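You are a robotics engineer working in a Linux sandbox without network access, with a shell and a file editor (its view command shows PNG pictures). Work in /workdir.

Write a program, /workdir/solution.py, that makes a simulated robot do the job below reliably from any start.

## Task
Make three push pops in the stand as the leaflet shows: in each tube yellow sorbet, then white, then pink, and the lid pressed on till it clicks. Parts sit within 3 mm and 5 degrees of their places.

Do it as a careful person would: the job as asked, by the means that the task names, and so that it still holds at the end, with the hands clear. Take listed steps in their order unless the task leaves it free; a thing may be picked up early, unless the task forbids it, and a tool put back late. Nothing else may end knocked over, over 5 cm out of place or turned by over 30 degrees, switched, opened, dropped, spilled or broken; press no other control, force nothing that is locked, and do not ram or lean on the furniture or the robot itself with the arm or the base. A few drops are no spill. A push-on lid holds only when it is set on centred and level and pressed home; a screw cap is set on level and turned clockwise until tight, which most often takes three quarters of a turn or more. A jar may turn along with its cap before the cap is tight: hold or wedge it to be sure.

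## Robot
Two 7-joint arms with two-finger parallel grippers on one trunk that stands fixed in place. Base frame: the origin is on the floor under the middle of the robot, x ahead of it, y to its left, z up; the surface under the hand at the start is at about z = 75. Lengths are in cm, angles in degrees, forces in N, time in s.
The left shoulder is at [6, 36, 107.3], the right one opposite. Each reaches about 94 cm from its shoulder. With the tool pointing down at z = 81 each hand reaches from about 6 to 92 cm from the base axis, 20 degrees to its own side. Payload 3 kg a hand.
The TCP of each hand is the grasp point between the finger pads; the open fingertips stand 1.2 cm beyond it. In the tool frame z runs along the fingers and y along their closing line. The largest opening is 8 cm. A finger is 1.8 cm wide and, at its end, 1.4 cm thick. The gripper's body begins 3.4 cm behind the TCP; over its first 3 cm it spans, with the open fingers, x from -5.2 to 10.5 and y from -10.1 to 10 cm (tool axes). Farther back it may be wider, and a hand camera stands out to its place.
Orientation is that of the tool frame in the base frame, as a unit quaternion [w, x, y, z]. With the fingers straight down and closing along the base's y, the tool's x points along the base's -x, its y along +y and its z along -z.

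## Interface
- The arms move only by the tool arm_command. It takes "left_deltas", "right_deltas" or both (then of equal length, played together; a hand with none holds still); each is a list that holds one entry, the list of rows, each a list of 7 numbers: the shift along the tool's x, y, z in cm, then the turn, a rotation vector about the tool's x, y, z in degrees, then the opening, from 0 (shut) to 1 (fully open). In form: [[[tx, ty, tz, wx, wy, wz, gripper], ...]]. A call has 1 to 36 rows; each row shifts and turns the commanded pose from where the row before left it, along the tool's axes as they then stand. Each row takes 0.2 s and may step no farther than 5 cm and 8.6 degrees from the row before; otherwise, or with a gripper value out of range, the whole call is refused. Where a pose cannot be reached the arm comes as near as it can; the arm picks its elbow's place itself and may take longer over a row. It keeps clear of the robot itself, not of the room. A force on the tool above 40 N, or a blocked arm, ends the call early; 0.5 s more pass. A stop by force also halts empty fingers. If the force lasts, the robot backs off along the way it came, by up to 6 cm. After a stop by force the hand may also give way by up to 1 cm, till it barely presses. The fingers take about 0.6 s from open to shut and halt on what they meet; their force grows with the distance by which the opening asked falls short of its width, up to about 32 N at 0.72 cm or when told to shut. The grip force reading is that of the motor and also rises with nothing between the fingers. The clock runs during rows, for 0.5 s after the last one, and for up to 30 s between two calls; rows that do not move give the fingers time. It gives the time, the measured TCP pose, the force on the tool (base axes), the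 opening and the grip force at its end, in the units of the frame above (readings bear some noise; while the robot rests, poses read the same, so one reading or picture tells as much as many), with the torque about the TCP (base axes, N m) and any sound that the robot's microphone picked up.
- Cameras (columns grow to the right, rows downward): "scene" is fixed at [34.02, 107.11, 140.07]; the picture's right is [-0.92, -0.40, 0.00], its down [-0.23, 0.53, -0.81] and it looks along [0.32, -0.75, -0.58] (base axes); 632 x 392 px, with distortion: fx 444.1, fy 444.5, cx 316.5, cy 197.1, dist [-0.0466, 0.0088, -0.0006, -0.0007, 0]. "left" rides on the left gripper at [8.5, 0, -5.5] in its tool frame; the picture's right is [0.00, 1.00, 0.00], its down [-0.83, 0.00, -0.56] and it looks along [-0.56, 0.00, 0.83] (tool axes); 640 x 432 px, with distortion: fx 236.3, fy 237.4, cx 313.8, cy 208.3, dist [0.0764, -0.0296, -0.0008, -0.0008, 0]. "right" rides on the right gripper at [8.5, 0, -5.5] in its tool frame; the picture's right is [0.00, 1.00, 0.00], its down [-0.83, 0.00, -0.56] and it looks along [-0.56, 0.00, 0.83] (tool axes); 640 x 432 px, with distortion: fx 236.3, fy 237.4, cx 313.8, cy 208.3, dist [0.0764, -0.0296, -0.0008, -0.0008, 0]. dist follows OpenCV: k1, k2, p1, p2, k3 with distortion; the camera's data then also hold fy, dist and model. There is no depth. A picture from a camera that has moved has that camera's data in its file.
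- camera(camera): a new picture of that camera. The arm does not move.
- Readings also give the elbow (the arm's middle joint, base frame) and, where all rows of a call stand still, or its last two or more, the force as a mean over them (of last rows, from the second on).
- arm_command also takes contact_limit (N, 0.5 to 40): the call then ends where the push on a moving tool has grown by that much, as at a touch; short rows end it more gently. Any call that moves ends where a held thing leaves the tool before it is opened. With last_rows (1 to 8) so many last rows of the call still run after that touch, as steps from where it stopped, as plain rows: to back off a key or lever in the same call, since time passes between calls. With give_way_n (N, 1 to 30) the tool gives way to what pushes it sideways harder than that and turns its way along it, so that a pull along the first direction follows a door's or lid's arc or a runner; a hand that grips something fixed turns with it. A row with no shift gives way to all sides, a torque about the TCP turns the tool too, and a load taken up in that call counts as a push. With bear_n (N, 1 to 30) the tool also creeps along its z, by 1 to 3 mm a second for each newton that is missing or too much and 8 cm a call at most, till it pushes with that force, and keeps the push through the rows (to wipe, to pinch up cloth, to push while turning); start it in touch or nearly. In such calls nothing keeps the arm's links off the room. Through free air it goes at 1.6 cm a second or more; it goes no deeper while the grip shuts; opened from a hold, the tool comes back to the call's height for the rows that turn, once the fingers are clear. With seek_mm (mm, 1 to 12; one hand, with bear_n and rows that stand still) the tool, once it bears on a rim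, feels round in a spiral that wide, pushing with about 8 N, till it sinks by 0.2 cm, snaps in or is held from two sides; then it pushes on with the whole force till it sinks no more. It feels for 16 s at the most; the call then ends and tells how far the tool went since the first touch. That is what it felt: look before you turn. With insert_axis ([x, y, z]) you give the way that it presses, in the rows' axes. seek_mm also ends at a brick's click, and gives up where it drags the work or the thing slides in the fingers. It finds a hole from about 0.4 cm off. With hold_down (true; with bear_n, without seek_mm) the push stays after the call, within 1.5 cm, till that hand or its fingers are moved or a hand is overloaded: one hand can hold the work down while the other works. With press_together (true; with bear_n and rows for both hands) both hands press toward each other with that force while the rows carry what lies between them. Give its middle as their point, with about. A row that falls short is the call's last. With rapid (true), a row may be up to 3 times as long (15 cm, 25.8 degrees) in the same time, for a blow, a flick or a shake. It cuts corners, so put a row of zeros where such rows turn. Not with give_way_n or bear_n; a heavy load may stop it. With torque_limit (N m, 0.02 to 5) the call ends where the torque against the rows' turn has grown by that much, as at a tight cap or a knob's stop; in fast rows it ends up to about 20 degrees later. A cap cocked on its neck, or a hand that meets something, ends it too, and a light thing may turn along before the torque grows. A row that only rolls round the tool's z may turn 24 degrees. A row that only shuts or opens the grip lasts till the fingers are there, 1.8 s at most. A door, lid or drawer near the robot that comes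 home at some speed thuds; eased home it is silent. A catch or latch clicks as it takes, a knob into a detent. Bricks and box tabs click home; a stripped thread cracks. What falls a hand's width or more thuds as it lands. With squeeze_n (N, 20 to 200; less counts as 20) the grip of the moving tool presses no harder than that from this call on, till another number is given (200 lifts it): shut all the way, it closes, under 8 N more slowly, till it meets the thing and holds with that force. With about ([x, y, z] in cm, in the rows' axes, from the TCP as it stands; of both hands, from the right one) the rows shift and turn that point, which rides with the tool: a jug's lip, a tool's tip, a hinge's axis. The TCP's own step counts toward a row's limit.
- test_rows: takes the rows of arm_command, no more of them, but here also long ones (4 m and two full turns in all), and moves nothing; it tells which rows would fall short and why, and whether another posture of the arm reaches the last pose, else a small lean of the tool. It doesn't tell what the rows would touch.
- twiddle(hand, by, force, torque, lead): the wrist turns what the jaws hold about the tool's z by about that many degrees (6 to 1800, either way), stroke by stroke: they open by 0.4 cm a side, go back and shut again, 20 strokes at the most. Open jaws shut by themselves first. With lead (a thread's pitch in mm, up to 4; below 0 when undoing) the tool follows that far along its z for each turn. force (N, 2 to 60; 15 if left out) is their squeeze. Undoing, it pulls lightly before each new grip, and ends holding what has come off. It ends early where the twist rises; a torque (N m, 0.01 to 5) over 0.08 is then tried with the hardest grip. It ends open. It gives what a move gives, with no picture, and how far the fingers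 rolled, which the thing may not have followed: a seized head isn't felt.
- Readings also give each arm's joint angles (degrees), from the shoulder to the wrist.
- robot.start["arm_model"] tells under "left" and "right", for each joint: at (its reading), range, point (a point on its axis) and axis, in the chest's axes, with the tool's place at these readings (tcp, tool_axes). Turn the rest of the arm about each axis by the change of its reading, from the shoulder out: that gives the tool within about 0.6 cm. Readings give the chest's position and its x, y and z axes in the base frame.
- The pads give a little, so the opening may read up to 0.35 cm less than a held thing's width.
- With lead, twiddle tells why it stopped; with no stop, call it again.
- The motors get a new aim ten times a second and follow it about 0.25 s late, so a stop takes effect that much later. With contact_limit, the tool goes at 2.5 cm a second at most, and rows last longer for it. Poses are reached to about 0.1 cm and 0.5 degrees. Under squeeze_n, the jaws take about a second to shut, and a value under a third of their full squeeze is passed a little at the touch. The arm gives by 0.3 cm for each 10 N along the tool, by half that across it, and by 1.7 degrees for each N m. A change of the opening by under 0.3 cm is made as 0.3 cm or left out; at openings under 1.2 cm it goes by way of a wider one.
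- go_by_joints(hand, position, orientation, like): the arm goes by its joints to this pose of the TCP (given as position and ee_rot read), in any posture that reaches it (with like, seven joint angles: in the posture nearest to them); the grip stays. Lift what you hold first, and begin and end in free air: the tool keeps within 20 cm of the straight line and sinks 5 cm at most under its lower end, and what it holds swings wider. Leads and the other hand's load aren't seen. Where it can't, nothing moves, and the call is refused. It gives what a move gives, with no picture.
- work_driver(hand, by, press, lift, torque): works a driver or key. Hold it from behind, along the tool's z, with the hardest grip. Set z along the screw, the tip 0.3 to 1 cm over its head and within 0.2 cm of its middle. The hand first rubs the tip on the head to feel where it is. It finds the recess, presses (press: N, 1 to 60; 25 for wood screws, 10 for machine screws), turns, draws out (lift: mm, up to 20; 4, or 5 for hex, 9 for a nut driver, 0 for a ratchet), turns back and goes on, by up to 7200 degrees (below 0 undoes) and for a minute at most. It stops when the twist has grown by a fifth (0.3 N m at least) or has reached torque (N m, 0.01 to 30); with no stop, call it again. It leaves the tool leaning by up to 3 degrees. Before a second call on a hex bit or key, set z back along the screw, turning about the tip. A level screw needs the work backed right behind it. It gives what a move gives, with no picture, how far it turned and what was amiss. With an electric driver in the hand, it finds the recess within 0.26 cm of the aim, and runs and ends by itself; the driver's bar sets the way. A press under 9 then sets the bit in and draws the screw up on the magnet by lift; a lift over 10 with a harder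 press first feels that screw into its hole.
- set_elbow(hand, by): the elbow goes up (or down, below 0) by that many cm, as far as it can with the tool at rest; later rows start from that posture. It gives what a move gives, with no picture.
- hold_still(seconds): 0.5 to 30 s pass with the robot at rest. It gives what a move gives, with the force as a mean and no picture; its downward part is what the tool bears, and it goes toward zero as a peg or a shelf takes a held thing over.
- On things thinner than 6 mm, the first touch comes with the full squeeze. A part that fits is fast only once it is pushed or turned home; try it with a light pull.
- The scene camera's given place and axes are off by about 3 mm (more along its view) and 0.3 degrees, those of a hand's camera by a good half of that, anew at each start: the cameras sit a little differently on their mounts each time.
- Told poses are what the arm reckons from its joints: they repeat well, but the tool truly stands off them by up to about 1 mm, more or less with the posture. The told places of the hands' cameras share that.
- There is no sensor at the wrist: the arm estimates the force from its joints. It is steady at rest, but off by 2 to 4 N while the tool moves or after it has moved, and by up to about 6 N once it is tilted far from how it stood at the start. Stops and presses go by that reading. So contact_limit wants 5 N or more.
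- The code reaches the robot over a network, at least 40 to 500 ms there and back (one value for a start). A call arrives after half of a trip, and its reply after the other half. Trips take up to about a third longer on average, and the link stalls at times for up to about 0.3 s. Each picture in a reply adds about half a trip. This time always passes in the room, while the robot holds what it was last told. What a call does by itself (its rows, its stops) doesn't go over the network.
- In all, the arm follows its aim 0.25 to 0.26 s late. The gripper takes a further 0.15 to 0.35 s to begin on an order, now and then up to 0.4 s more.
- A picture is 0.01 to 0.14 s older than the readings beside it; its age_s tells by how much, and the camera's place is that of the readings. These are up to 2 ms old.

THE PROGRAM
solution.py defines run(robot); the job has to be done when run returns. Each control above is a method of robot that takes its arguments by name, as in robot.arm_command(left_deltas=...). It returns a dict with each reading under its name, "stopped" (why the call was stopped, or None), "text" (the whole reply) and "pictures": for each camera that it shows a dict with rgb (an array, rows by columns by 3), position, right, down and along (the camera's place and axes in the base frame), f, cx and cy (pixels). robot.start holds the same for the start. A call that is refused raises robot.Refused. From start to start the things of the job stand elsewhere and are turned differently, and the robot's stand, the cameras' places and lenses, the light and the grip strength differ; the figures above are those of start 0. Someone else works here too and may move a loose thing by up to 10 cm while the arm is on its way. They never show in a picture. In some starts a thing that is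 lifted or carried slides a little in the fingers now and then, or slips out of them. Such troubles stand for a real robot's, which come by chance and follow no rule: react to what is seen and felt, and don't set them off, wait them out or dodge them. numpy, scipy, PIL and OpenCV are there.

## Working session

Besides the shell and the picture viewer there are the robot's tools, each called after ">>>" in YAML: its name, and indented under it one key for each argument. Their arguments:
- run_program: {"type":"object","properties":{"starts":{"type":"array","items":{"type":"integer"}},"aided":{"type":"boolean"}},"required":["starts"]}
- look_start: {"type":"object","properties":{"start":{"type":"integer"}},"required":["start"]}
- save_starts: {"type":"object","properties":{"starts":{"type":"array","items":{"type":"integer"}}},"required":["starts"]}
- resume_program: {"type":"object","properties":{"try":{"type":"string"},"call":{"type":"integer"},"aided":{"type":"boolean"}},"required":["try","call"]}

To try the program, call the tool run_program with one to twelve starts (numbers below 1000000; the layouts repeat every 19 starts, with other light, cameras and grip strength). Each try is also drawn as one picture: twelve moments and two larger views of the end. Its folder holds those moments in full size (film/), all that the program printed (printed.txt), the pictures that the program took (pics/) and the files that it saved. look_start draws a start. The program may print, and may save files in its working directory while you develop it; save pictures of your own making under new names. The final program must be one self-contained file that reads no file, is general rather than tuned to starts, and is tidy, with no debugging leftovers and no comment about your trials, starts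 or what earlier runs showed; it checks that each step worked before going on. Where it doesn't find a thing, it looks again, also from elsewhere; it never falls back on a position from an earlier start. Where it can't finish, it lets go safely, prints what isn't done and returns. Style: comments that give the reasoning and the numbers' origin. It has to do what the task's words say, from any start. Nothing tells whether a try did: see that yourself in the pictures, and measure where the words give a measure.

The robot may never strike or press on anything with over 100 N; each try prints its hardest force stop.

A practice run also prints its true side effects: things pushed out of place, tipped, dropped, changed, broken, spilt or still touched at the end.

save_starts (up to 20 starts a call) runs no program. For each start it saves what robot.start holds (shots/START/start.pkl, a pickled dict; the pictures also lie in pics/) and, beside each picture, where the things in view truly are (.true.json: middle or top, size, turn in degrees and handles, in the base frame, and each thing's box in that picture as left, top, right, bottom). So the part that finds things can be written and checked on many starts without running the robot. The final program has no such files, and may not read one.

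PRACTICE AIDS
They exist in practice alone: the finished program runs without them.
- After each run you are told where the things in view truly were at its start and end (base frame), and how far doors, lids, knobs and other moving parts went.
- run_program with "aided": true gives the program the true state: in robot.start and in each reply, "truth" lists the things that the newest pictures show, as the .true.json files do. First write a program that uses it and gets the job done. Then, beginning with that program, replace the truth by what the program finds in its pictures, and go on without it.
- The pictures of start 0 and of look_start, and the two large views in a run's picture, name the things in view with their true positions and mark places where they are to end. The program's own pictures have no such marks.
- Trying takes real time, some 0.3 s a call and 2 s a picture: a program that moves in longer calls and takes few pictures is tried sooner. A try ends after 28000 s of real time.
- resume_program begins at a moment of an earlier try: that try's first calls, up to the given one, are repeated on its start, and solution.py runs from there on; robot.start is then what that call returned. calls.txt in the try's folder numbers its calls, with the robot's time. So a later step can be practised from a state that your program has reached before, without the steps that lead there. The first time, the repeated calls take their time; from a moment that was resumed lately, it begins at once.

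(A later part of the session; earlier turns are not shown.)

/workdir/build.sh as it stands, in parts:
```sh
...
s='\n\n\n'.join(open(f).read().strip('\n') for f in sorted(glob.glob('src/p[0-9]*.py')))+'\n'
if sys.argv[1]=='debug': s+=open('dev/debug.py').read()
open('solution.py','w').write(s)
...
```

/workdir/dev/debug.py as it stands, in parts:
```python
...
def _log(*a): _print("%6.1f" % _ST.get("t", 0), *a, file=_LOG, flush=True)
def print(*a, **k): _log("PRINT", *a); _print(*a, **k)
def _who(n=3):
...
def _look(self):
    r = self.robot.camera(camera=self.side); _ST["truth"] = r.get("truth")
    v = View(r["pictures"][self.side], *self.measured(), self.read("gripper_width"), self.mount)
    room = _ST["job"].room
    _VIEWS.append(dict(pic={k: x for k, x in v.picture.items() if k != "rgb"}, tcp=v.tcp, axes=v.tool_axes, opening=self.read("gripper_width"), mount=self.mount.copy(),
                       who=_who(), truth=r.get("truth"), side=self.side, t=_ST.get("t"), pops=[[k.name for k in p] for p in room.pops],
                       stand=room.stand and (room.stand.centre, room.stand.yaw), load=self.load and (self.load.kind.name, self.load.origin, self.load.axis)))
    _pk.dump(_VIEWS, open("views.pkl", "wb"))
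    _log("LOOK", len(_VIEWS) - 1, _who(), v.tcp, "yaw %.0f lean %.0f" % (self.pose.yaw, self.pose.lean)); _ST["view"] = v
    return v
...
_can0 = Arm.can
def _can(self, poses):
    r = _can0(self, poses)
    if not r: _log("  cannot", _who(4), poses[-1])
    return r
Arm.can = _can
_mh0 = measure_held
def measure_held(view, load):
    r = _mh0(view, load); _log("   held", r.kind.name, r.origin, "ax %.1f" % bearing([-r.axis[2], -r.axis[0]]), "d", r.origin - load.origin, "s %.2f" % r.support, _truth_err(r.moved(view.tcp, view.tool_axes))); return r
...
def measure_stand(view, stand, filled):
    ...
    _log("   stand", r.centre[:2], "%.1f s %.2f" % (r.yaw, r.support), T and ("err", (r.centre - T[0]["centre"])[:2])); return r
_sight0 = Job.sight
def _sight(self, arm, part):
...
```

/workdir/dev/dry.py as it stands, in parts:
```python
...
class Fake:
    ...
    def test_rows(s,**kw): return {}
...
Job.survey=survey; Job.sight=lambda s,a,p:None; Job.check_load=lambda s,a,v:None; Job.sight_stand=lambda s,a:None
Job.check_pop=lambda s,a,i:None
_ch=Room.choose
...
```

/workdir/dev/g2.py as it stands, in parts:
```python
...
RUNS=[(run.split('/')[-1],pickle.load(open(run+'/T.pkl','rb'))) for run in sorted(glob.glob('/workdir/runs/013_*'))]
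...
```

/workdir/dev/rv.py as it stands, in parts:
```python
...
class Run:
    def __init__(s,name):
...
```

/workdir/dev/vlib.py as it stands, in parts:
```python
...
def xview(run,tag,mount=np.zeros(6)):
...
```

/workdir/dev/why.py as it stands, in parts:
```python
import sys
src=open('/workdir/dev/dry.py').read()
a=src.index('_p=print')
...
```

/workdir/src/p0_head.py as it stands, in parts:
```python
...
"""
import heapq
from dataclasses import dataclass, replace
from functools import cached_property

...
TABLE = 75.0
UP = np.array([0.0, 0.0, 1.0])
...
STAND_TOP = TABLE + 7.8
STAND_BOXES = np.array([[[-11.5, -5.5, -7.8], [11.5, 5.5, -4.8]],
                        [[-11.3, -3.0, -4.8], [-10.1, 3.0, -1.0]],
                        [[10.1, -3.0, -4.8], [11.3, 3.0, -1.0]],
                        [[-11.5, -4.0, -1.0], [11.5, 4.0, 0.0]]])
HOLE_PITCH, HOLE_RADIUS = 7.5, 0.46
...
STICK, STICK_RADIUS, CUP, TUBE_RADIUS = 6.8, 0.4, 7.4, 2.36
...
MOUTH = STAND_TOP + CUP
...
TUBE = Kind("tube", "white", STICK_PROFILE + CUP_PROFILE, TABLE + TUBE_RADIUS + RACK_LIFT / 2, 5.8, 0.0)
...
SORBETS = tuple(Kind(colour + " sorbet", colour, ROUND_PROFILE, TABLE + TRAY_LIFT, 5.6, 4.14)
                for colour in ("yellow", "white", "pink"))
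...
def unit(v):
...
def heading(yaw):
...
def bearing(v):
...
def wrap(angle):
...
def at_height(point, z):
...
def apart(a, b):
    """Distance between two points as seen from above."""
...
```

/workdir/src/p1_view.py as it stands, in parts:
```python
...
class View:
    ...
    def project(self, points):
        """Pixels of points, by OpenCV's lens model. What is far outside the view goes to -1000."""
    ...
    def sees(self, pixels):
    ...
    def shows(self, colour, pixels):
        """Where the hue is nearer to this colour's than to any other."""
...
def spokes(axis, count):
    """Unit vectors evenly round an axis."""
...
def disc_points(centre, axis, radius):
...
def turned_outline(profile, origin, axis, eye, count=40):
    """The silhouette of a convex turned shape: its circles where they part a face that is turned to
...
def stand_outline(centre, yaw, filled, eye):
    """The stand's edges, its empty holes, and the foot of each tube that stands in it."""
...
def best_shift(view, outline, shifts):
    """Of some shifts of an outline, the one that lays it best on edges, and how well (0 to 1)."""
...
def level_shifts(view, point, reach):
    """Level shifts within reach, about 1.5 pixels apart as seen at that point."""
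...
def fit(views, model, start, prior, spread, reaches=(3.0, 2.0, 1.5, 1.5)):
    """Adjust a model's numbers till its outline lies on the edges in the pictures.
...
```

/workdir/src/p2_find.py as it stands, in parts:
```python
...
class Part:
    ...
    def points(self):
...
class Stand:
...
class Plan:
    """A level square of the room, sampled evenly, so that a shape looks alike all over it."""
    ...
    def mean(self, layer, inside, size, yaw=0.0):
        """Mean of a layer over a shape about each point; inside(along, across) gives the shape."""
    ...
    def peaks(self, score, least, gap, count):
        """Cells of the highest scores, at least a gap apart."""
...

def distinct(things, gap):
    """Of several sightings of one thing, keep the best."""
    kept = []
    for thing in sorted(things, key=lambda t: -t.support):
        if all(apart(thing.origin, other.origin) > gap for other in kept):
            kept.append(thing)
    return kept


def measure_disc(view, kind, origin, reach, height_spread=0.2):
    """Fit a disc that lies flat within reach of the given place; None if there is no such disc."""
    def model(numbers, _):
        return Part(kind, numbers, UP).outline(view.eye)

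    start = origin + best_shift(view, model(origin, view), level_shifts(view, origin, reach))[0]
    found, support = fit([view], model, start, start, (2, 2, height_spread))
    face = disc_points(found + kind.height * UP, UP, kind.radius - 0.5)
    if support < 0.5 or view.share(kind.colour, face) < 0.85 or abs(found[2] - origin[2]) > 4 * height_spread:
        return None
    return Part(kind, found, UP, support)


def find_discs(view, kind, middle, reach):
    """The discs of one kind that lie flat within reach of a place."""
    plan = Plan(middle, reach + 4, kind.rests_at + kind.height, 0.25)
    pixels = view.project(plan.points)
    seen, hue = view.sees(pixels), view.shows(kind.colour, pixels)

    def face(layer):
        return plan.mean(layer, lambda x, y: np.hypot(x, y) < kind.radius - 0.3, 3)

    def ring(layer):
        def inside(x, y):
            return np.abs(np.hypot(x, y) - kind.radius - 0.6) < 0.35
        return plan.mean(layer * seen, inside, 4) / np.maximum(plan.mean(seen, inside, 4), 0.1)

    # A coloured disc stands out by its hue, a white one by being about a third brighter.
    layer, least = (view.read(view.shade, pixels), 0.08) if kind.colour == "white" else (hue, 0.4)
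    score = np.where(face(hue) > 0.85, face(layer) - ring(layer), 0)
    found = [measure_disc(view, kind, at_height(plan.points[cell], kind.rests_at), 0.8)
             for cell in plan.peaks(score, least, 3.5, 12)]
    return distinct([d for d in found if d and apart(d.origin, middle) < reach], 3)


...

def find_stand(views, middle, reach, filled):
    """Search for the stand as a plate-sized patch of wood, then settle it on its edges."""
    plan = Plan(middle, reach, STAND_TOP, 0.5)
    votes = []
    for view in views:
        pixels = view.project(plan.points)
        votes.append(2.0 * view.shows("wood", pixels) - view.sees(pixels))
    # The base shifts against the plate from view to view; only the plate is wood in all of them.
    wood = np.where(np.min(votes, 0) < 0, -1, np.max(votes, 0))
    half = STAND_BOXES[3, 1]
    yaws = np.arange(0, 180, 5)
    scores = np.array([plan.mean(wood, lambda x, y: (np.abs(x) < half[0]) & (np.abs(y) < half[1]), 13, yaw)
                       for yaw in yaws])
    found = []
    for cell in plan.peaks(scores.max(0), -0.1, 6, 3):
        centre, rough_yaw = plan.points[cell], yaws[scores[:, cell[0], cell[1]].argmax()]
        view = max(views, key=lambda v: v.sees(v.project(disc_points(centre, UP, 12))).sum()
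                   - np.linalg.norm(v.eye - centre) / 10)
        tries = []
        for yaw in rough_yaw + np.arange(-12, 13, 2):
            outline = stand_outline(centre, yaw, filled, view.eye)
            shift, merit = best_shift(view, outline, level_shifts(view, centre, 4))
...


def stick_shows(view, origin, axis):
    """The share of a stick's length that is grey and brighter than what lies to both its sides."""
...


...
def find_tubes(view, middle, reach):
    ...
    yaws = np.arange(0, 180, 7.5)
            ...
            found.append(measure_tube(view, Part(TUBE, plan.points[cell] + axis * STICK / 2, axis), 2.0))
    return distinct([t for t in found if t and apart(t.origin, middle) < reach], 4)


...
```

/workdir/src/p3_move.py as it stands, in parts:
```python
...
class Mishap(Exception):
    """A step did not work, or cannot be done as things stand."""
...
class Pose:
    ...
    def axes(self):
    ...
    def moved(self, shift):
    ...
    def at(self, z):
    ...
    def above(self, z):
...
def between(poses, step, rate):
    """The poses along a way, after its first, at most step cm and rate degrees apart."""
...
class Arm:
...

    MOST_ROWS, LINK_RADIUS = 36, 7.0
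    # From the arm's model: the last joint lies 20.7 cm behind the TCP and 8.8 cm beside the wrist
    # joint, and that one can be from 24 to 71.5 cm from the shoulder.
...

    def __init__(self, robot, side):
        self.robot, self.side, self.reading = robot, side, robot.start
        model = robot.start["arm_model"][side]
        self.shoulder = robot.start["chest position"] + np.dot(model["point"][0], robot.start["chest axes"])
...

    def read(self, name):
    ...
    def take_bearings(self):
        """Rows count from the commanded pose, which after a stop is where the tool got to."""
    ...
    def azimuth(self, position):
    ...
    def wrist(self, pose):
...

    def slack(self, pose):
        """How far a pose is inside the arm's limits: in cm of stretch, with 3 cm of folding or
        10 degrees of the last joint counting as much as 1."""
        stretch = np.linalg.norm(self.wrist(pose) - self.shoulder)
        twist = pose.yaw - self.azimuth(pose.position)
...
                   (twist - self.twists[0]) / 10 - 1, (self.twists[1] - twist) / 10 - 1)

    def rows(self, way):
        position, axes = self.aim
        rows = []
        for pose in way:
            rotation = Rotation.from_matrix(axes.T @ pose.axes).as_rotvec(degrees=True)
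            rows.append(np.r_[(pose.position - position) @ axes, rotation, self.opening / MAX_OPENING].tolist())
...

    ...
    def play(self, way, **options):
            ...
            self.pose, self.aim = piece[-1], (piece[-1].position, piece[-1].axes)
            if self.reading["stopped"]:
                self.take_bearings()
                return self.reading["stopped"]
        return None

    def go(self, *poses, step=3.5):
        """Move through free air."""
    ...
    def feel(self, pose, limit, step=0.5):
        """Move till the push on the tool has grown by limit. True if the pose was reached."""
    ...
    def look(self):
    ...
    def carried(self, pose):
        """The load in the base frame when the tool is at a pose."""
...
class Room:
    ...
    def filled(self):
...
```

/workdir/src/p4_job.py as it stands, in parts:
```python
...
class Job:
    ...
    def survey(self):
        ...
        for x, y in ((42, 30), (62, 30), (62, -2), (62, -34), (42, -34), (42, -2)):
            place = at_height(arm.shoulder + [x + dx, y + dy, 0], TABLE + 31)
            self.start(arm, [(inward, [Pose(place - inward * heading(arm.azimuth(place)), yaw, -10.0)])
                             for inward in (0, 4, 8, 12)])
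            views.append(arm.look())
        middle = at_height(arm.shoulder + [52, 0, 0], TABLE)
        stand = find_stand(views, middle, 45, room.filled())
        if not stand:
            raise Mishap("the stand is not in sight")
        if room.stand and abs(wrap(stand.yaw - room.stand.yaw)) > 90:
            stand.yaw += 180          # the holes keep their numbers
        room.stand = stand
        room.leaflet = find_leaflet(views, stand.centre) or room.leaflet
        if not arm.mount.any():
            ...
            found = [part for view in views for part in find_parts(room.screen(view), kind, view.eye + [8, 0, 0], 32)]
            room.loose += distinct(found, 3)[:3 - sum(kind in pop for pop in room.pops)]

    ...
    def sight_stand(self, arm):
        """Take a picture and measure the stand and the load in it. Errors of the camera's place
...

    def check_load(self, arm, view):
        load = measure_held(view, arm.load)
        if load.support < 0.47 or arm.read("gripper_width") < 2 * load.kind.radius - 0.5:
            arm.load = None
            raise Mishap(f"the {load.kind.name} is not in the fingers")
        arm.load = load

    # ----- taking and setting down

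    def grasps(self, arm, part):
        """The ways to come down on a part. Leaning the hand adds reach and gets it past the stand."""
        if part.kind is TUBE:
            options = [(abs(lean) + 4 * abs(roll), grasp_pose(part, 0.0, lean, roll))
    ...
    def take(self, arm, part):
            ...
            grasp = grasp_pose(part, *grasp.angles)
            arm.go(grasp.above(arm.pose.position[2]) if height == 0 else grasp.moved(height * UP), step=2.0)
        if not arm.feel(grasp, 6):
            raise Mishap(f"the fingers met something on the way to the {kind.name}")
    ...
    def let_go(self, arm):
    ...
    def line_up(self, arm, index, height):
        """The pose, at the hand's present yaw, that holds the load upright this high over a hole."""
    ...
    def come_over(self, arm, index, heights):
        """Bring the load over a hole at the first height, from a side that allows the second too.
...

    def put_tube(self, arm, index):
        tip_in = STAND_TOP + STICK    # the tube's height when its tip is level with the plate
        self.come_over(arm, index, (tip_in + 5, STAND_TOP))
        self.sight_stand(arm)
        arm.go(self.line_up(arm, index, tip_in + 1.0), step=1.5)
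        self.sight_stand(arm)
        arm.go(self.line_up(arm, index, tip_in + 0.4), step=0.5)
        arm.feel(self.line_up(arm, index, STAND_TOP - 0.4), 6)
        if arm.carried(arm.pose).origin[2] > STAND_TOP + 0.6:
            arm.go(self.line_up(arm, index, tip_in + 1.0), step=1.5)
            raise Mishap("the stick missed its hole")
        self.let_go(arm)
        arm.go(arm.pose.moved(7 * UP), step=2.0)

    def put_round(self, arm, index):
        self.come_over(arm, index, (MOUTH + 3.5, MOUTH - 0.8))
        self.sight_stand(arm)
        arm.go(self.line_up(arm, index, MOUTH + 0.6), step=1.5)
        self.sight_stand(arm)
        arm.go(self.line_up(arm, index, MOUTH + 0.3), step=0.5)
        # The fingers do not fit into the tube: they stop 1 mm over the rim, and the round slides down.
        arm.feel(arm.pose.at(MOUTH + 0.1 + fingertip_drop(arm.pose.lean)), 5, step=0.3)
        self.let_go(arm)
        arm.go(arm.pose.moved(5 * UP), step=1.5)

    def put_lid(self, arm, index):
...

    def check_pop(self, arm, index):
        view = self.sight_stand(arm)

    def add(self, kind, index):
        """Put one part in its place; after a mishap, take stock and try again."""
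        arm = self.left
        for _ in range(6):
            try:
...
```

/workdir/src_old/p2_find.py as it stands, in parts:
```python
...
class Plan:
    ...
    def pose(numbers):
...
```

View /workdir/view/a.png

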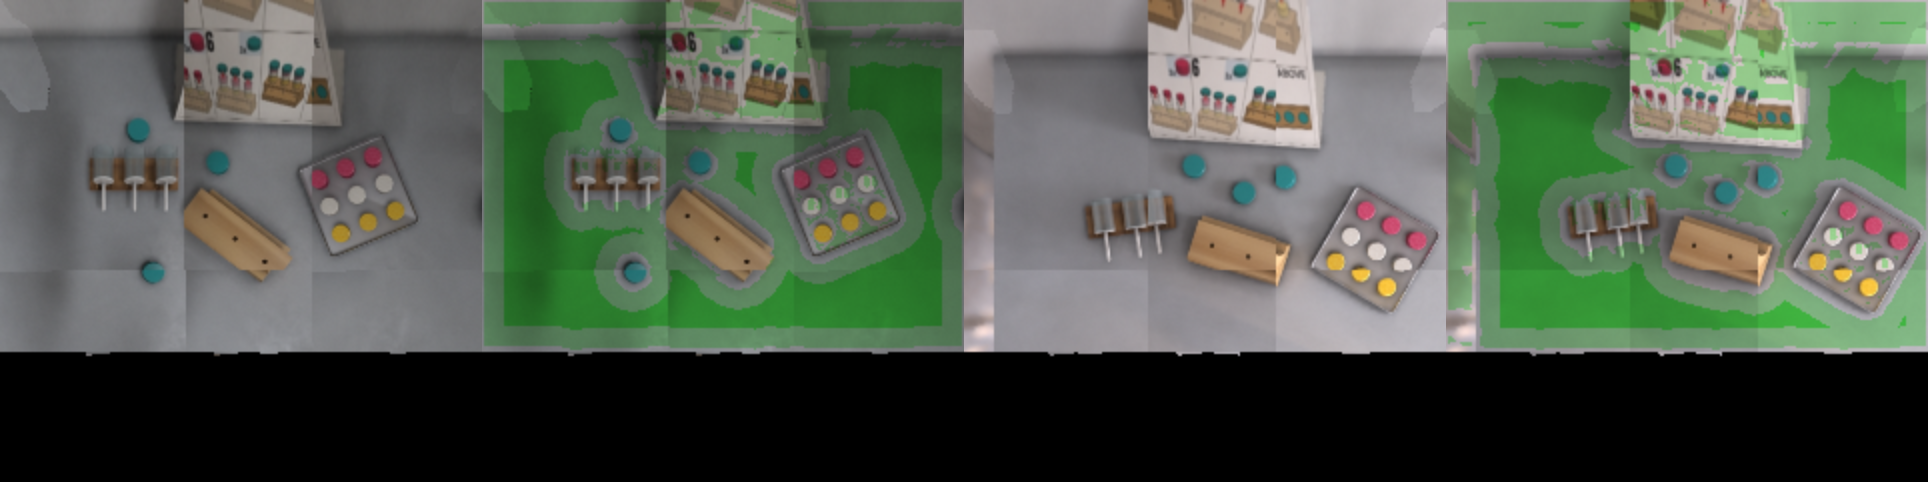

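```bash
cd /workdir && python3 - <<'E'
p=open('src/p2_find.py').read()
a=p.index('def find_stand'); b=p.index('def stick_shows')
p=p[:a]+'''def find_stand(views, middle, reach, filled, last_yaw):
    """Search for the stand as a plate-sized patch of wood, then settle it on its edges."""
    plan = Plan(middle, reach, STAND_TOP, 0.5)
    pixels = [view.project(plan.points) for view in views]
    seen = sum(view.sees(p) for view, p in zip(views, pixels))
    wood = sum(view.shows("wood", p) for view, p in zip(views, pixels)) / np.maximum(seen, 2)
    half = STAND_BOXES[3, 1]
    yaws = last_yaw + np.arange(-90, 90, 5)  # it looks alike from both ends; the holes keep their numbers
    scores = np.array([plan.mean(wood, lambda x, y: (np.abs(x) < half[0]) & (np.abs(y) < half[1]), 13, yaw)
                       for yaw in yaws])
    found = []
    for cell in plan.peaks(scores.max(0), 0.25, 6, 4):
        centre, rough_yaw = plan.points[cell], yaws[scores[:, cell[0], cell[1]].argmax()]
        view = max(views, key=lambda v: v.sees(v.project(disc_points(centre, UP, 12))).sum()
                   - np.linalg.norm(v.eye - centre) / 10)
        tries = []
        for yaw in rough_yaw + np.arange(-16, 17, 2):
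            outline = stand_outline(centre, yaw, filled, view.eye)
            shift, merit = best_shift(view, outline, level_shifts(view, centre, 4))
            tries.append(Stand(centre + shift, yaw, merit))
        found.append(measure_stand(view, max(tries, key=lambda s: s.support), filled))
    best = max(found, key=lambda s: s.support, default=None)
    return best if best and best.support > 0.6 else None


def measure_hole(view, centre):
    """Fit an empty hole of the stand within 1.5 cm of a place; None if no dark hole is there."""
    def model(numbers, _):
        return turned_outline(((0.0, HOLE_RADIUS),), at_height(numbers, STAND_TOP), UP, view.eye, count=30)

    start = centre + best_shift(view, model(centre, view), level_shifts(view, centre, 1.5))[0]
    numbers, support = fit([view], model, start[:2], start[:2], (1, 1))
    found = at_height(numbers, STAND_TOP)
    inside, around = (np.median(view.read(view.shade, view.project(found + radius * spokes(UP, 12))))
                      for radius in (0.5 * HOLE_RADIUS, 1.7 * HOLE_RADIUS))
    return found if support > 0.6 and inside < around - 0.3 else None


'''+p[b:]
a=p.index('def distinct'); b=p.index('def measure_disc')
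p=p[:a]+'''def distinct(parts):
    """Of several sightings of one part, keep the best. A tube goes by the middle of its stick,
    which is also shared by a sighting that has the cup at the wrong end."""
    def mark(part):
        return part.origin + part.axis * part.kind.profile[0][0] / 2

    kept = []
    for part in sorted(parts, key=lambda p: -p.support):
        if all(apart(mark(part), mark(other)) > 3 for other in kept):
            kept.append(part)
    return kept


'''+p[b:]
p=p.replace("distinct([d for d in found if d and apart(d.origin, middle) < reach], 3)","distinct(d for d in found if d and apart(d.origin, middle) < reach)")
p=p.replace("return distinct([t for t in found if t and apart(t.origin, middle) < reach], 4)","return [t for t in distinct(filter(None, found)) if apart(t.origin, middle) < reach]")
open('src/p2_find.py','w').write(p)

p=open('src/p3_move.py').read()
a=p.index('    def slack('); b=p.index('    def rows(')
p=p[:a]+'''    def slack(self, pose):
        """How far a pose is inside the arm's limits: in cm of stretch, with 3 cm of folding,
        4 degrees of the wrist's bend or 10 of its twist counting as much as 1."""
        offset = self.wrist(pose) - self.shoulder
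        stretch, out = np.linalg.norm(offset), unit(offset * [1, 1, 0])
        at_wrist = (stretch ** 2 + self.FOREARM ** 2 - self.UPPER_ARM ** 2) / (2 * stretch * self.FOREARM)
        forearm = np.degrees(np.arcsin(offset[2] / stretch) - np.arccos(min(at_wrist, 1.0))) - self.FOREARM_KINK
        bend = wrap(bearing([pose.axes[:, 2] @ out, pose.axes[2, 2]]) - forearm)
        twist = pose.yaw - self.azimuth(pose.position)
        return min((stretch - self.WRIST_REACH[0]) / 3, self.WRIST_REACH[1] - stretch, (self.MOST_BEND - bend) / 4 - 1,
                   (twist - self.twists[0]) / 10 - 1, (self.twists[1] - twist) / 10 - 1)

'''+p[b:]
a=p.index("    # From the arm's model"); b=p.index("    def __init__(self, robot, side)")
p=p[:a]+'''    # From the arm's model: the last joint lies 20.7 cm behind the TCP and 8.8 cm beside the wrist
    # joint, which can be 24 to 71.5 cm from the shoulder. The forearm points 12 degrees under the
    # line from elbow to wrist, and the hand bends up against it by 33 degrees at most.
    FLANGE, WRIST_OFFSET, WRIST_REACH = 20.7, 8.8, (24.0, 71.5)
    UPPER_ARM, FOREARM, FOREARM_KINK, MOST_BEND = 32.7, 39.3, 12.1, 33.0

'''+p[b:]
p=p.replace('''            if self.reading["stopped"]:
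                self.take_bearings()
                return self.reading["stopped"]
''','''            stop = self.reading["stopped"] or ("out of reach" in self.reading["text"] and "out of reach")
            if stop:
                self.take_bearings()
                return stop
''')
open('src/p3_move.py','w').write(p)

p=open('src/p4_job.py').read()
a=p.index("            place = at_height(arm.shoulder + [x + dx"); b=p.index("        room.leaflet = find_leaflet")
p=p[:a]+'''            place = at_height(arm.shoulder + [x + dx, y + dy, 0], TABLE + 31)
            with suppress(Mishap):    # the other views overlap enough to do without one
                self.start(arm, [(inward, [Pose(place - inward * heading(arm.azimuth(place)), yaw, -10.0)])
                                 for inward in (0, 4, 8, 12)])
            views.append(arm.look())
        middle = at_height(arm.shoulder + [52, 0, 0], TABLE)
        stand = find_stand(views, middle, 45, room.filled(), room.stand.yaw if room.stand else 0.0)
        if not stand:
            raise Mishap("the stand is not in sight")
        room.stand = stand
'''+p[b:]
p=p.replace("distinct(found, 3)[:3","distinct(found)[:3")
a=p.index("    def check_load("); b=p.index("    # ----- taking and setting down")
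p=p[:a]+'''    def check_load(self, arm, view):
        """The shut jaws tell whether a tube or a lid is between them, but a round has to be seen.
        A clear tube against the grey table may show too few edges to be measured anew."""
        kind, load = arm.load.kind, measure_held(view, arm.load)
        seen = load.support > 0.5
        if not (seen if kind in SORBETS else abs(arm.read("gripper_width") - 2 * kind.radius) < 0.4):
            arm.load = None
            raise Mishap(f"the {kind.name} is not in the fingers")
        if seen:
            arm.load = load

'''+p[b:]
a=p.index("    def put_tube("); b=p.index("    def put_round(")
p=p[:a]+'''    def put_tube(self, arm, index):
        tip_in = STAND_TOP + STICK    # the tube's height when its tip is level with the plate
        self.come_over(arm, index, (MOUTH + STICK + 1.5, STAND_TOP - 0.4))
        if not arm.feel(self.line_up(arm, index, tip_in + 1.0), 8):
            raise Mishap("the stick met something above the stand")
        # Only from here does the camera see the hole, right under the tip.
        view = arm.look()
        self.check_load(arm, view)
        hole = measure_hole(view, self.room.stand.hole(index))
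        if hole is None:
            raise Mishap("the hole is not where it was")
        self.room.stand.centre += hole - self.room.stand.hole(index)
        arm.go(self.line_up(arm, index, tip_in + 0.4), step=0.5)
        for limit in (6, 8, 8):       # once the tip is in, a stop may be mere rubbing
            arm.feel(self.line_up(arm, index, STAND_TOP - 0.4), limit)
            height = arm.carried(arm.pose).origin[2]
            if not STAND_TOP + 0.5 < height < tip_in - 1.0:
                break
        if height > STAND_TOP + 0.5:
            arm.go(self.line_up(arm, index, tip_in + 1.0), step=1.5)
            raise Mishap("the stick missed its hole")
        self.let_go(arm)
        arm.go(arm.pose.moved(7 * UP), step=2.0)

'''+p[b:]
p=p.replace('''    def check_pop(self, arm, index):
        view = self.sight_stand(arm)
''','''    def check_pop(self, arm, index):
        arm.look()
        if self.room.pops[index][-1] is not TUBE:
            hole = self.room.stand.hole(index)
            arm.go(Pose(at_height(hole + 6 * heading(arm.pose.yaw), MOUTH + 8), arm.pose.yaw))
            arm.look()
''')
p=p.replace('''            arm.go(grasp.above(arm.pose.position[2]) if height == 0 else grasp.moved(height * UP), step=2.0)
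''','''            if height or apart(grasp.position, arm.pose.position) > 0.2:
                arm.go(grasp.moved(height * UP) if height else grasp.at(arm.pose.position[2]), step=2.0)
''')
open('src/p4_job.py','w').write(p)
p=open('src/p0_head.py').read()
p=p.replace("import heapq\n","import heapq\nfrom contextlib import suppress\n")
open('src/p0_head.py','w').write(p)
p=open('dev/debug.py').read()
p=p.replace('''    r = _can0(self, poses)
    if not r: _log("  cannot", _who(4), poses[-1])
''','''    r = _can0(self, poses)
    if not r:
        way = between([self.pose, *poses], 30, 30)
        t = self.robot.test_rows(**self.rows(way))["text"] if len(way) <= 36 else "too long"
        _log("  cannot", _who(4), poses[-1].position, poses[-1].angles, len(way), t[t.find("short"):][:170], self.read("joint angles"))
''')
p=p.replace('''"yaw %.0f lean %.0f" % (self.pose.yaw, self.pose.lean))''','''"yaw %.0f lean %.0f" % (self.pose.yaw, self.pose.lean), "j", *np.round(self.read("joint angles")).astype(int))''')
p=p.replace("_sight0 = Job.sight",'''_mo0 = measure_hole
def measure_hole(view, centre):
    r = _mo0(view, centre); T = [t for t in _ST.get("truth") or [] if "stand" in t["name"]]
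    _log("   hole", r, r is not None and ("d", (r - centre)[:2], T and min(((r - T[0]["centre"] - k * HOLE_PITCH * heading(T[0]["yaw"]))[:2] for k in (-1, 0, 1)), key=np.linalg.norm))); return r
_sight0 = Job.sight''')
open('dev/debug.py','w').write(p)
p=open('dev/dry.py').read()
p=p.replace("Job.check_pop=","measure_hole=lambda v,c:c\nJob.check_pop=")
open('dev/dry.py','w').write(p)
E
./build.sh debug; cd dev; cat > h2.py <<'E'
from rv import *
r=Run('016_start0')
for i in (26,45,47,49,51):
    v=r.view(i); k=0 if i==26 else 1; h=measure_hole(v,v.stand.hole(k)); t=[t for t in v.truth if 'stand' in t['name']][0]
    print(i,h is not None and h-Stand(at_height(t['centre'],82.8),t['yaw']).hole(k))
for n,ids in (('016_start0',range(0,6)),('016_start0',range(33,39)),('016_start0',range(57,63)),('016_start0',range(66,72)),('016_start1',range(16,22))):
    r=Run(n); V=[r.view(i) for i in ids]; f=V[0].filled if n[-1]=='0' else [1,0,0]
    print(n,ids,f,find_stand(V,[58,36],45,f,60.))
from g2 import RUNS
for r,T in RUNS:
    V=[xview(r,t) for t in ('s0','s1','s2')]; st=[t for t in T if 'stand' in t['name']][0]; S=find_stand(V,(62,32),45,[0,0,0],0.); print(r,(S.centre-st['centre'])[:2],'%.2f'%S.support,end='; ')
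E
python3 h2.py; cd ..; python3 dev/dry.py 0 1 2 3 4 5 6 7 8 9 10 11 12 13 14 15 16 17 18 | sed -E 's/ >-?[0-9]+\/-?0( |$)/ /g; s/ >-?[0-9]+\/-?0( |$)/ /g; s/R\([0-9,-]*\)[-0-9]*\/-48//g' | cut -c1-230
```

```text
1436 lines
26 [-0.056 -0.013  0.   ]
45 [ 0.012 -0.076  0.   ]
47 [ 0.075 -0.062  0.   ]
49 [ 0.066 -0.054  0.   ]
51 [ 0.088 -0.063  0.   ]
016_start0 range(0, 6) [False, False, False] Stand(centre=array([58.803, 36.745, 82.8  ]), yaw=np.float64(52.54497258542967), support=0.785138144437101)
016_start0 range(33, 39) [True, False, False] Stand(centre=array([58.905, 36.88 , 82.8  ]), yaw=np.float64(52.310013059798436), support=0.8843275026994443)
016_start0 range(57, 63) [True, True, False] Stand(centre=array([58.696, 36.737, 82.8  ]), yaw=np.float64(52.415003238336425), support=0.7928868319532648)
016_start0 range(66, 72) [True, True, False] Stand(centre=array([58.72 , 36.779, 82.8  ]), yaw=np.float64(52.385745291798294), support=0.8705911765210662)
016_start1 range(16, 22) [1, 0, 0] Stand(centre=array([55.481, 27.153, 82.8  ]), yaw=np.float64(72.57480358437219), support=0.8327248586738027)
013_start1 [-0.125 -0.194] 0.91; 013_start13 [-0.125 -0.324] 0.96; 013_start16 [-0.113 -0.098] 0.70; 013_start18 [-0.073  0.165] 0.96; 013_start3 [ 0.025 -0.218] 0.85; 013_start4 [ 0.174 -0.314] 0.71; 013_start5 [-0.283 -0.191] 0.93; 013_start6 [-0.072  0.015] 0.91; 013_start7 [-0.114  0.04 ] 0.94; 013_start8 [-0.181 -0.038] 0.86; 0 t 312 calls 173 cpu 7  >-46/42  >-53/42  >-59/42 T-6/10 >-44/10 [lid for place 2: the right arm has no clear way] second survey
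1 t 357 calls 194 cpu 8  >-43/42  >-37/42  >-45/42 T23/-10 >-28/-10 
2 t 365 calls 194 cpu 10  >-90/42 T-30/0r-14  >-105/42  >-105/42 >-90/0 >-90/0 T-27/-30 >-59/-30 
3 t 357 calls 194 cpu 8  >-48/42  >37/42  >46/42
4 t 358 calls 194 cpu 9  >-81/42 T-18/10!0.5  >-97/42 T-23/20  >-98/42 >-81/-0 >-82/-0 T-70/0 T-30/0!0.3 
5 t 354 calls 194 cpu 6  >-49/42  >-69/42  >-74/42 >-49/-0 T-2/10 >-55/10 T3/10 >-59/10 T-29/-10 >-9/-10 T-17/25 >-29/25
6 t 366 calls 194 cpu 10  >32/42  >39/42  >45/42 T-2/10 >17/10 T3/10 >24/10 T-7/10 >30/10 T-2/30 >17/30 T2/30 >24/30 T7/30 >30/30 T-136/10 >-13/10
7 t 353 calls 194 cpu 9  >34/42  >42/42  >35/42 T-1/10 >12/10 T3/20 >20/20 T-12/-10 >42/-10 
8 t 347 calls 191 cpu 11  >36/42  >44/42  >37/42 T92/0 >6/-0 T-23/-10 >-24/-10 rT9/30 [lid for place 3: the right arm has no clear way] second survey
9 t 353 calls 194 cpu 7  >-45/42  >-54/42  >-47/42 >-14/-0 >-24/-0 T-21/-10 >15/-10 
10 t 354 calls 194 cpu 10  >33/42  >41/42  >34/42 >3/-0 T-4/10 >3/10 T21/10 >11/10 T1/10 >19/10 T0/-20 >-27/-20 T3/-10 >41/-10 T-7/0!0.7 
11 t 354 calls 194 cpu 7  >40/42  >-43/42  >-36/42 >-13/-0 T-5/10 >-21/10 T22/-10 >25/-10 T-35/10 >9/10
12 t 366 calls 194 cpu 9  >-169/42  >66/42  >60/42
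13 t 357 calls 194 cpu 8  >-82/42  >-98/42  >-99/42 >-82/-0 >-83/-0 T-91/10 >-53/10 
14 t 363 calls 194 cpu 7  >-70/42  >-75/42  >-79/42 >-55/-0 >-60/-0 T-14/0!0.8 
15 t 355 calls 194 cpu 12  >40/42  >48/42  >41/42 >9/-0 >18/-0 T4/-20 >-20/-20 
16 t 354 calls 194 cpu 10  >-34/42  >33/42  >25/42 T-0/10 >3/10 T4/20 >10/20 T-16/0!0.8 T-29/-10 >33/-10 T7/0!0.8
17 t 367 calls 194 cpu 9  >59/42  >79/42 T-52/0  >82/42 >59/-0 >64/-0 T24/0!0.7 
18 t 390 calls 194 cpu 7 T-55/0  >-102/42 T-59/0  >-115/42 T-62/0  >-113/42 >78/-0 >80/-0 >52/-0
```

>>> run_program:
  starts: [0,1,2,6]
  aided: true

```text
start 0: the program ran to its end; ended at 251 s after 163 calls; force stops 0; side effects: none; picture: runs/018_start0/film.png
truly, at the start (base frame, cm): push pop stand middle [58.9, 37.0, 78.9], turned 53.0 degrees; push pop tube middle [72.1, 70.2, 78.0], turned -90.0 degrees; passion fruit sorbet round middle [59.9, 10.7, 76.5], turned -67.0 degrees; coconut sorbet round middle [66.3, 13.4, 76.5], turned -67.0 degrees; raspberry sorbet round middle [72.8, 16.1, 76.5], turned -67.0 degrees; push pop tube middle [72.1, 63.0, 78.0], turned -90.0 degrees; passion fruit sorbet round middle [62.6, 4.3, 76.5], turned -67.0 degrees; coconut sorbet round middle [69.0, 7.0, 76.5], turned -67.0 degrees; raspberry sorbet round middle [75.5, 9.7, 76.5], turned -67.0 degrees; push pop tube middle [72.1, 55.8, 78.0], turned -90.0 degrees; passion fruit sorbet round middle [65.2, -2.2, 76.5], turned -67.0 degrees; coconut sorbet round middle [71.7, 0.5, 76.5], turned -67.0 degrees; raspberry sorbet round middle [78.2, 3.2, 76.5], turned -67.0 degrees; push pop lid middle [85.2, 61.9, 75.7], turned -67.0 degrees; push pop lid middle [50.0, 58.2, 75.7], turned 122.0 degrees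; push pop lid middle [77.2, 41.9, 75.7], turned 82.0 degrees
truly, at the end (base frame, cm): push pop stand middle [56.8, 42.7, 78.9], turned 51.0 degrees; push pop tube middle [72.1, 70.2, 78.0], turned -90.0 degrees; passion fruit sorbet round middle [59.9, 10.7, 76.5], turned -67.0 degrees; coconut sorbet round middle [66.3, 13.4, 76.5], turned -67.0 degrees; raspberry sorbet round middle [72.8, 16.1, 76.5], turned -67.0 degrees; push pop tube middle [72.1, 63.0, 78.0], turned -90.0 degrees; passion fruit sorbet round middle [62.6, 4.3, 76.5], turned -67.0 degrees; coconut sorbet round middle [69.0, 7.0, 76.5], turned -67.0 degrees; raspberry sorbet round middle [75.5, 9.7, 76.5], turned -67.0 degrees; push pop tube middle [72.1, 55.8, 78.0], turned -90.0 degrees; passion fruit sorbet round middle [65.2, -2.2, 76.5], turned -67.0 degrees; coconut sorbet round middle [71.7, 0.5, 76.5], turned -67.0 degrees; raspberry sorbet round middle [78.2, 3.2, 76.5], turned -67.0 degrees; push pop lid middle [85.2, 61.9, 75.7], turned -67.0 degrees; push pop lid middle [50.0, 58.2, 75.7], turned 122.0 degrees; push pop lid middle [77.2, 41.9, 75.7], turned 82.0 degrees
tube for place 1: the tube is not where it was
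tube for place 1: the tube is not where it was
tube for place 1: the tube is not where it was
tube for place 1: the tube is not where it was
tube for place 1: the tube is not where it was
tube for place 1: the tube is not where it was
Not done: the tube could not be put in place 1
cpu 75 pics 45

start 1: the program ran to its end; ended at 211 s after 163 calls; force stops 0; side effects: none; picture: runs/018_start1/film.png
truly, at the start (base frame, cm): push pop stand middle [55.5, 27.2, 78.9], turned -107.0 degrees; push pop tube middle [60.6, 61.6, 78.0], turned -83.0 degrees; passion fruit sorbet round middle [53.4, 3.5, 76.5], turned -120.0 degrees; coconut sorbet round middle [59.4, -0.1, 76.5], turned -120.0 degrees; raspberry sorbet round middle [65.5, -3.6, 76.5], turned -120.0 degrees; push pop tube middle [61.5, 54.4, 78.0], turned -83.0 degrees; passion fruit sorbet round middle [49.9, -2.6, 76.5], turned -120.0 degrees; coconut sorbet round middle [55.9, -6.1, 76.5], turned -120.0 degrees; raspberry sorbet round middle [61.9, -9.6, 76.5], turned -120.0 degrees; push pop tube middle [62.5, 47.3, 78.0], turned -83.0 degrees; passion fruit sorbet round middle [46.3, -8.6, 76.5], turned -120.0 degrees; coconut sorbet round middle [52.4, -12.1, 76.5], turned -120.0 degrees; raspberry sorbet round middle [58.4, -15.7, 76.5], turned -120.0 degrees; push pop lid middle [76.4, 38.8, 75.7], turned 4.0 degrees; push pop lid middle [69.8, 26.6, 75.7], turned -114.0 degrees; push pop lid middle [73.8, 16.1, 75.7], turned 109.0 degrees
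truly, at the end (base frame, cm): push pop stand middle [55.5, 27.2, 78.9], turned -107.0 degrees; push pop tube middle [60.6, 61.6, 78.0], turned -83.0 degrees; passion fruit sorbet round middle [53.4, 3.5, 76.5], turned -120.0 degrees; coconut sorbet round middle [59.4, -0.1, 76.5], turned -120.0 degrees; raspberry sorbet round middle [65.5, -3.6, 76.5], turned -120.0 degrees; push pop tube middle [61.5, 54.4, 78.0], turned -83.0 degrees; passion fruit sorbet round middle [49.9, -2.6, 76.5], turned -120.0 degrees; coconut sorbet round middle [55.9, -6.1, 76.5], turned -120.0 degrees; raspberry sorbet round middle [61.9, -9.6, 76.5], turned -120.0 degrees; push pop tube middle [62.5, 47.3, 78.0], turned -83.0 degrees; passion fruit sorbet round middle [46.3, -8.6, 76.5], turned -120.0 degrees; coconut sorbet round middle [52.4, -12.1, 76.5], turned -120.0 degrees; raspberry sorbet round middle [58.4, -15.7, 76.5], turned -120.0 degrees; push pop lid middle [76.4, 38.8, 75.7], turned 4.0 degrees; push pop lid middle [69.8, 26.6, 75.7], turned -114.0 degrees; push pop lid middle [73.8, 16.1, 75.7], turned 109.0 degrees
tube for place 1: the tube is not where it was
tube for place 1: the tube is not where it was
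tube for place 1: the tube is not where it was
tube for place 1: the tube is not where it was
tube for place 1: the tube is not where it was
tube for place 1: the tube is not where it was
Not done: the tube could not be put in place 1
cpu 75 pics 45

start 2: the program ran to its end; ended at 227 s after 165 calls; force stops 0; side effects: none; picture: runs/018_start2/film.png
truly, at the start (base frame, cm): push pop stand middle [55.5, 35.7, 78.9], turned 0.0 degrees; push pop tube middle [67.7, 63.2, 78.0], turned -108.0 degrees; passion fruit sorbet round middle [53.5, 3.6, 76.5], turned -66.0 degrees; coconut sorbet round middle [59.9, 6.5, 76.5], turned -66.0 degrees; raspberry sorbet round middle [66.3, 9.4, 76.5], turned -66.0 degrees; push pop tube middle [65.4, 56.3, 78.0], turned -108.0 degrees; passion fruit sorbet round middle [56.3, -2.8, 76.5], turned -66.0 degrees; coconut sorbet round middle [62.7, 0.1, 76.5], turned -66.0 degrees; raspberry sorbet round middle [69.1, 3.0, 76.5], turned -66.0 degrees; push pop tube middle [63.2, 49.5, 78.0], turned -108.0 degrees; passion fruit sorbet round middle [59.2, -9.1, 76.5], turned -66.0 degrees; coconut sorbet round middle [65.6, -6.3, 76.5], turned -66.0 degrees; raspberry sorbet round middle [72.0, -3.4, 76.5], turned -66.0 degrees; push pop lid middle [72.6, 32.3, 75.7], turned 42.0 degrees; push pop lid middle [80.4, 45.9, 75.7], turned -100.0 degrees; push pop lid middle [79.4, 21.5, 75.7], turned -51.0 degrees
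truly, at the end (base frame, cm): push pop stand middle [55.5, 35.7, 78.9], turned 0.0 degrees; push pop tube middle [67.7, 63.2, 78.0], turned -108.0 degrees; passion fruit sorbet round middle [53.5, 3.6, 76.5], turned -66.0 degrees; coconut sorbet round middle [59.9, 6.5, 76.5], turned -66.0 degrees; raspberry sorbet round middle [66.3, 9.4, 76.5], turned -66.0 degrees; push pop tube middle [65.4, 56.3, 78.0], turned -108.0 degrees; passion fruit sorbet round middle [56.3, -2.8, 76.5], turned -66.0 degrees; coconut sorbet round middle [62.7, 0.1, 76.5], turned -66.0 degrees; raspberry sorbet round middle [69.1, 3.0, 76.5], turned -66.0 degrees; push pop tube middle [63.2, 49.5, 78.0], turned -108.0 degrees; passion fruit sorbet round middle [59.2, -9.1, 76.5], turned -66.0 degrees; coconut sorbet round middle [65.6, -6.3, 76.5], turned -66.0 degrees; raspberry sorbet round middle [72.0, -3.4, 76.5], turned -66.0 degrees; push pop lid middle [72.6, 32.3, 75.7], turned 42.0 degrees; push pop lid middle [80.4, 45.9, 75.7], turned -100.0 degrees; push pop lid middle [79.4, 21.5, 75.7], turned -51.0 degrees
tube for place 1: the tube is not where it was
tube for place 1: the tube is not where it was
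tube for place 1: the tube is not where it was
tube for place 1: the tube is not where it was
tube for place 1: the tube is not where it was
tube for place 1: the tube is not where it was
Not done: the tube could not be put in place 1
cpu 80 pics 46

start 6: the program ran to its end; ended at 265 s after 163 calls; force stops 0; side effects: none; picture: runs/018_start6/film.png
truly, at the start (base frame, cm): push pop stand middle [63.9, 24.9, 78.9], turned 103.0 degrees; push pop tube middle [75.9, 63.3, 78.0], turned -96.0 degrees; passion fruit sorbet round middle [70.0, 2.5, 76.5], turned -117.0 degrees; coconut sorbet round middle [76.2, -0.7, 76.5], turned -117.0 degrees; raspberry sorbet round middle [82.4, -4.0, 76.5], turned -117.0 degrees; push pop tube middle [75.2, 56.2, 78.0], turned -96.0 degrees; passion fruit sorbet round middle [66.8, -3.7, 76.5], turned -117.0 degrees; coconut sorbet round middle [73.0, -6.9, 76.5], turned -117.0 degrees; raspberry sorbet round middle [79.2, -10.2, 76.5], turned -117.0 degrees; push pop tube middle [74.4, 49.0, 78.0], turned -96.0 degrees; passion fruit sorbet round middle [63.6, -9.9, 76.5], turned -117.0 degrees; coconut sorbet round middle [69.8, -13.2, 76.5], turned -117.0 degrees; raspberry sorbet round middle [76.0, -16.4, 76.5], turned -117.0 degrees; push pop lid middle [83.3, 38.8, 75.7], turned -109.0 degrees; push pop lid middle [77.4, 18.8, 75.7], turned -114.0 degrees; push pop lid middle [80.5, 28.8, 75.7], turned -71.0 degrees
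truly, at the end (base frame, cm): push pop stand middle [63.9, 24.9, 78.9], turned 103.0 degrees; push pop tube middle [75.9, 63.3, 78.0], turned -96.0 degrees; passion fruit sorbet round middle [70.0, 2.5, 76.5], turned -117.0 degrees; coconut sorbet round middle [76.2, -0.7, 76.5], turned -117.0 degrees; raspberry sorbet round middle [82.4, -4.0, 76.5], turned -117.0 degrees; push pop tube middle [75.2, 56.2, 78.0], turned -96.0 degrees; passion fruit sorbet round middle [66.8, -3.7, 76.5], turned -117.0 degrees; coconut sorbet round middle [73.0, -6.9, 76.5], turned -117.0 degrees; raspberry sorbet round middle [79.2, -10.2, 76.5], turned -117.0 degrees; push pop tube middle [74.4, 49.0, 78.0], turned -96.0 degrees; passion fruit sorbet round middle [63.6, -9.9, 76.5], turned -117.0 degrees; coconut sorbet round middle [69.8, -13.2, 76.5], turned -117.0 degrees; raspberry sorbet round middle [76.0, -16.4, 76.5], turned -117.0 degrees; push pop lid middle [83.3, 38.8, 75.7], turned -109.0 degrees; push pop lid middle [77.4, 18.8, 75.7], turned -114.0 degrees; push pop lid middle [80.5, 28.8, 75.7], turned -71.0 degrees
tube for place 1: the tube is not where it was
tube for place 1: the tube is not where it was
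tube for place 1: the tube is not where it was
tube for place 1: the tube is not where it was
tube for place 1: the tube is not where it was
tube for place 1: the tube is not where it was
Not done: the tube could not be put in place 1
cpu 75 pics 45
```

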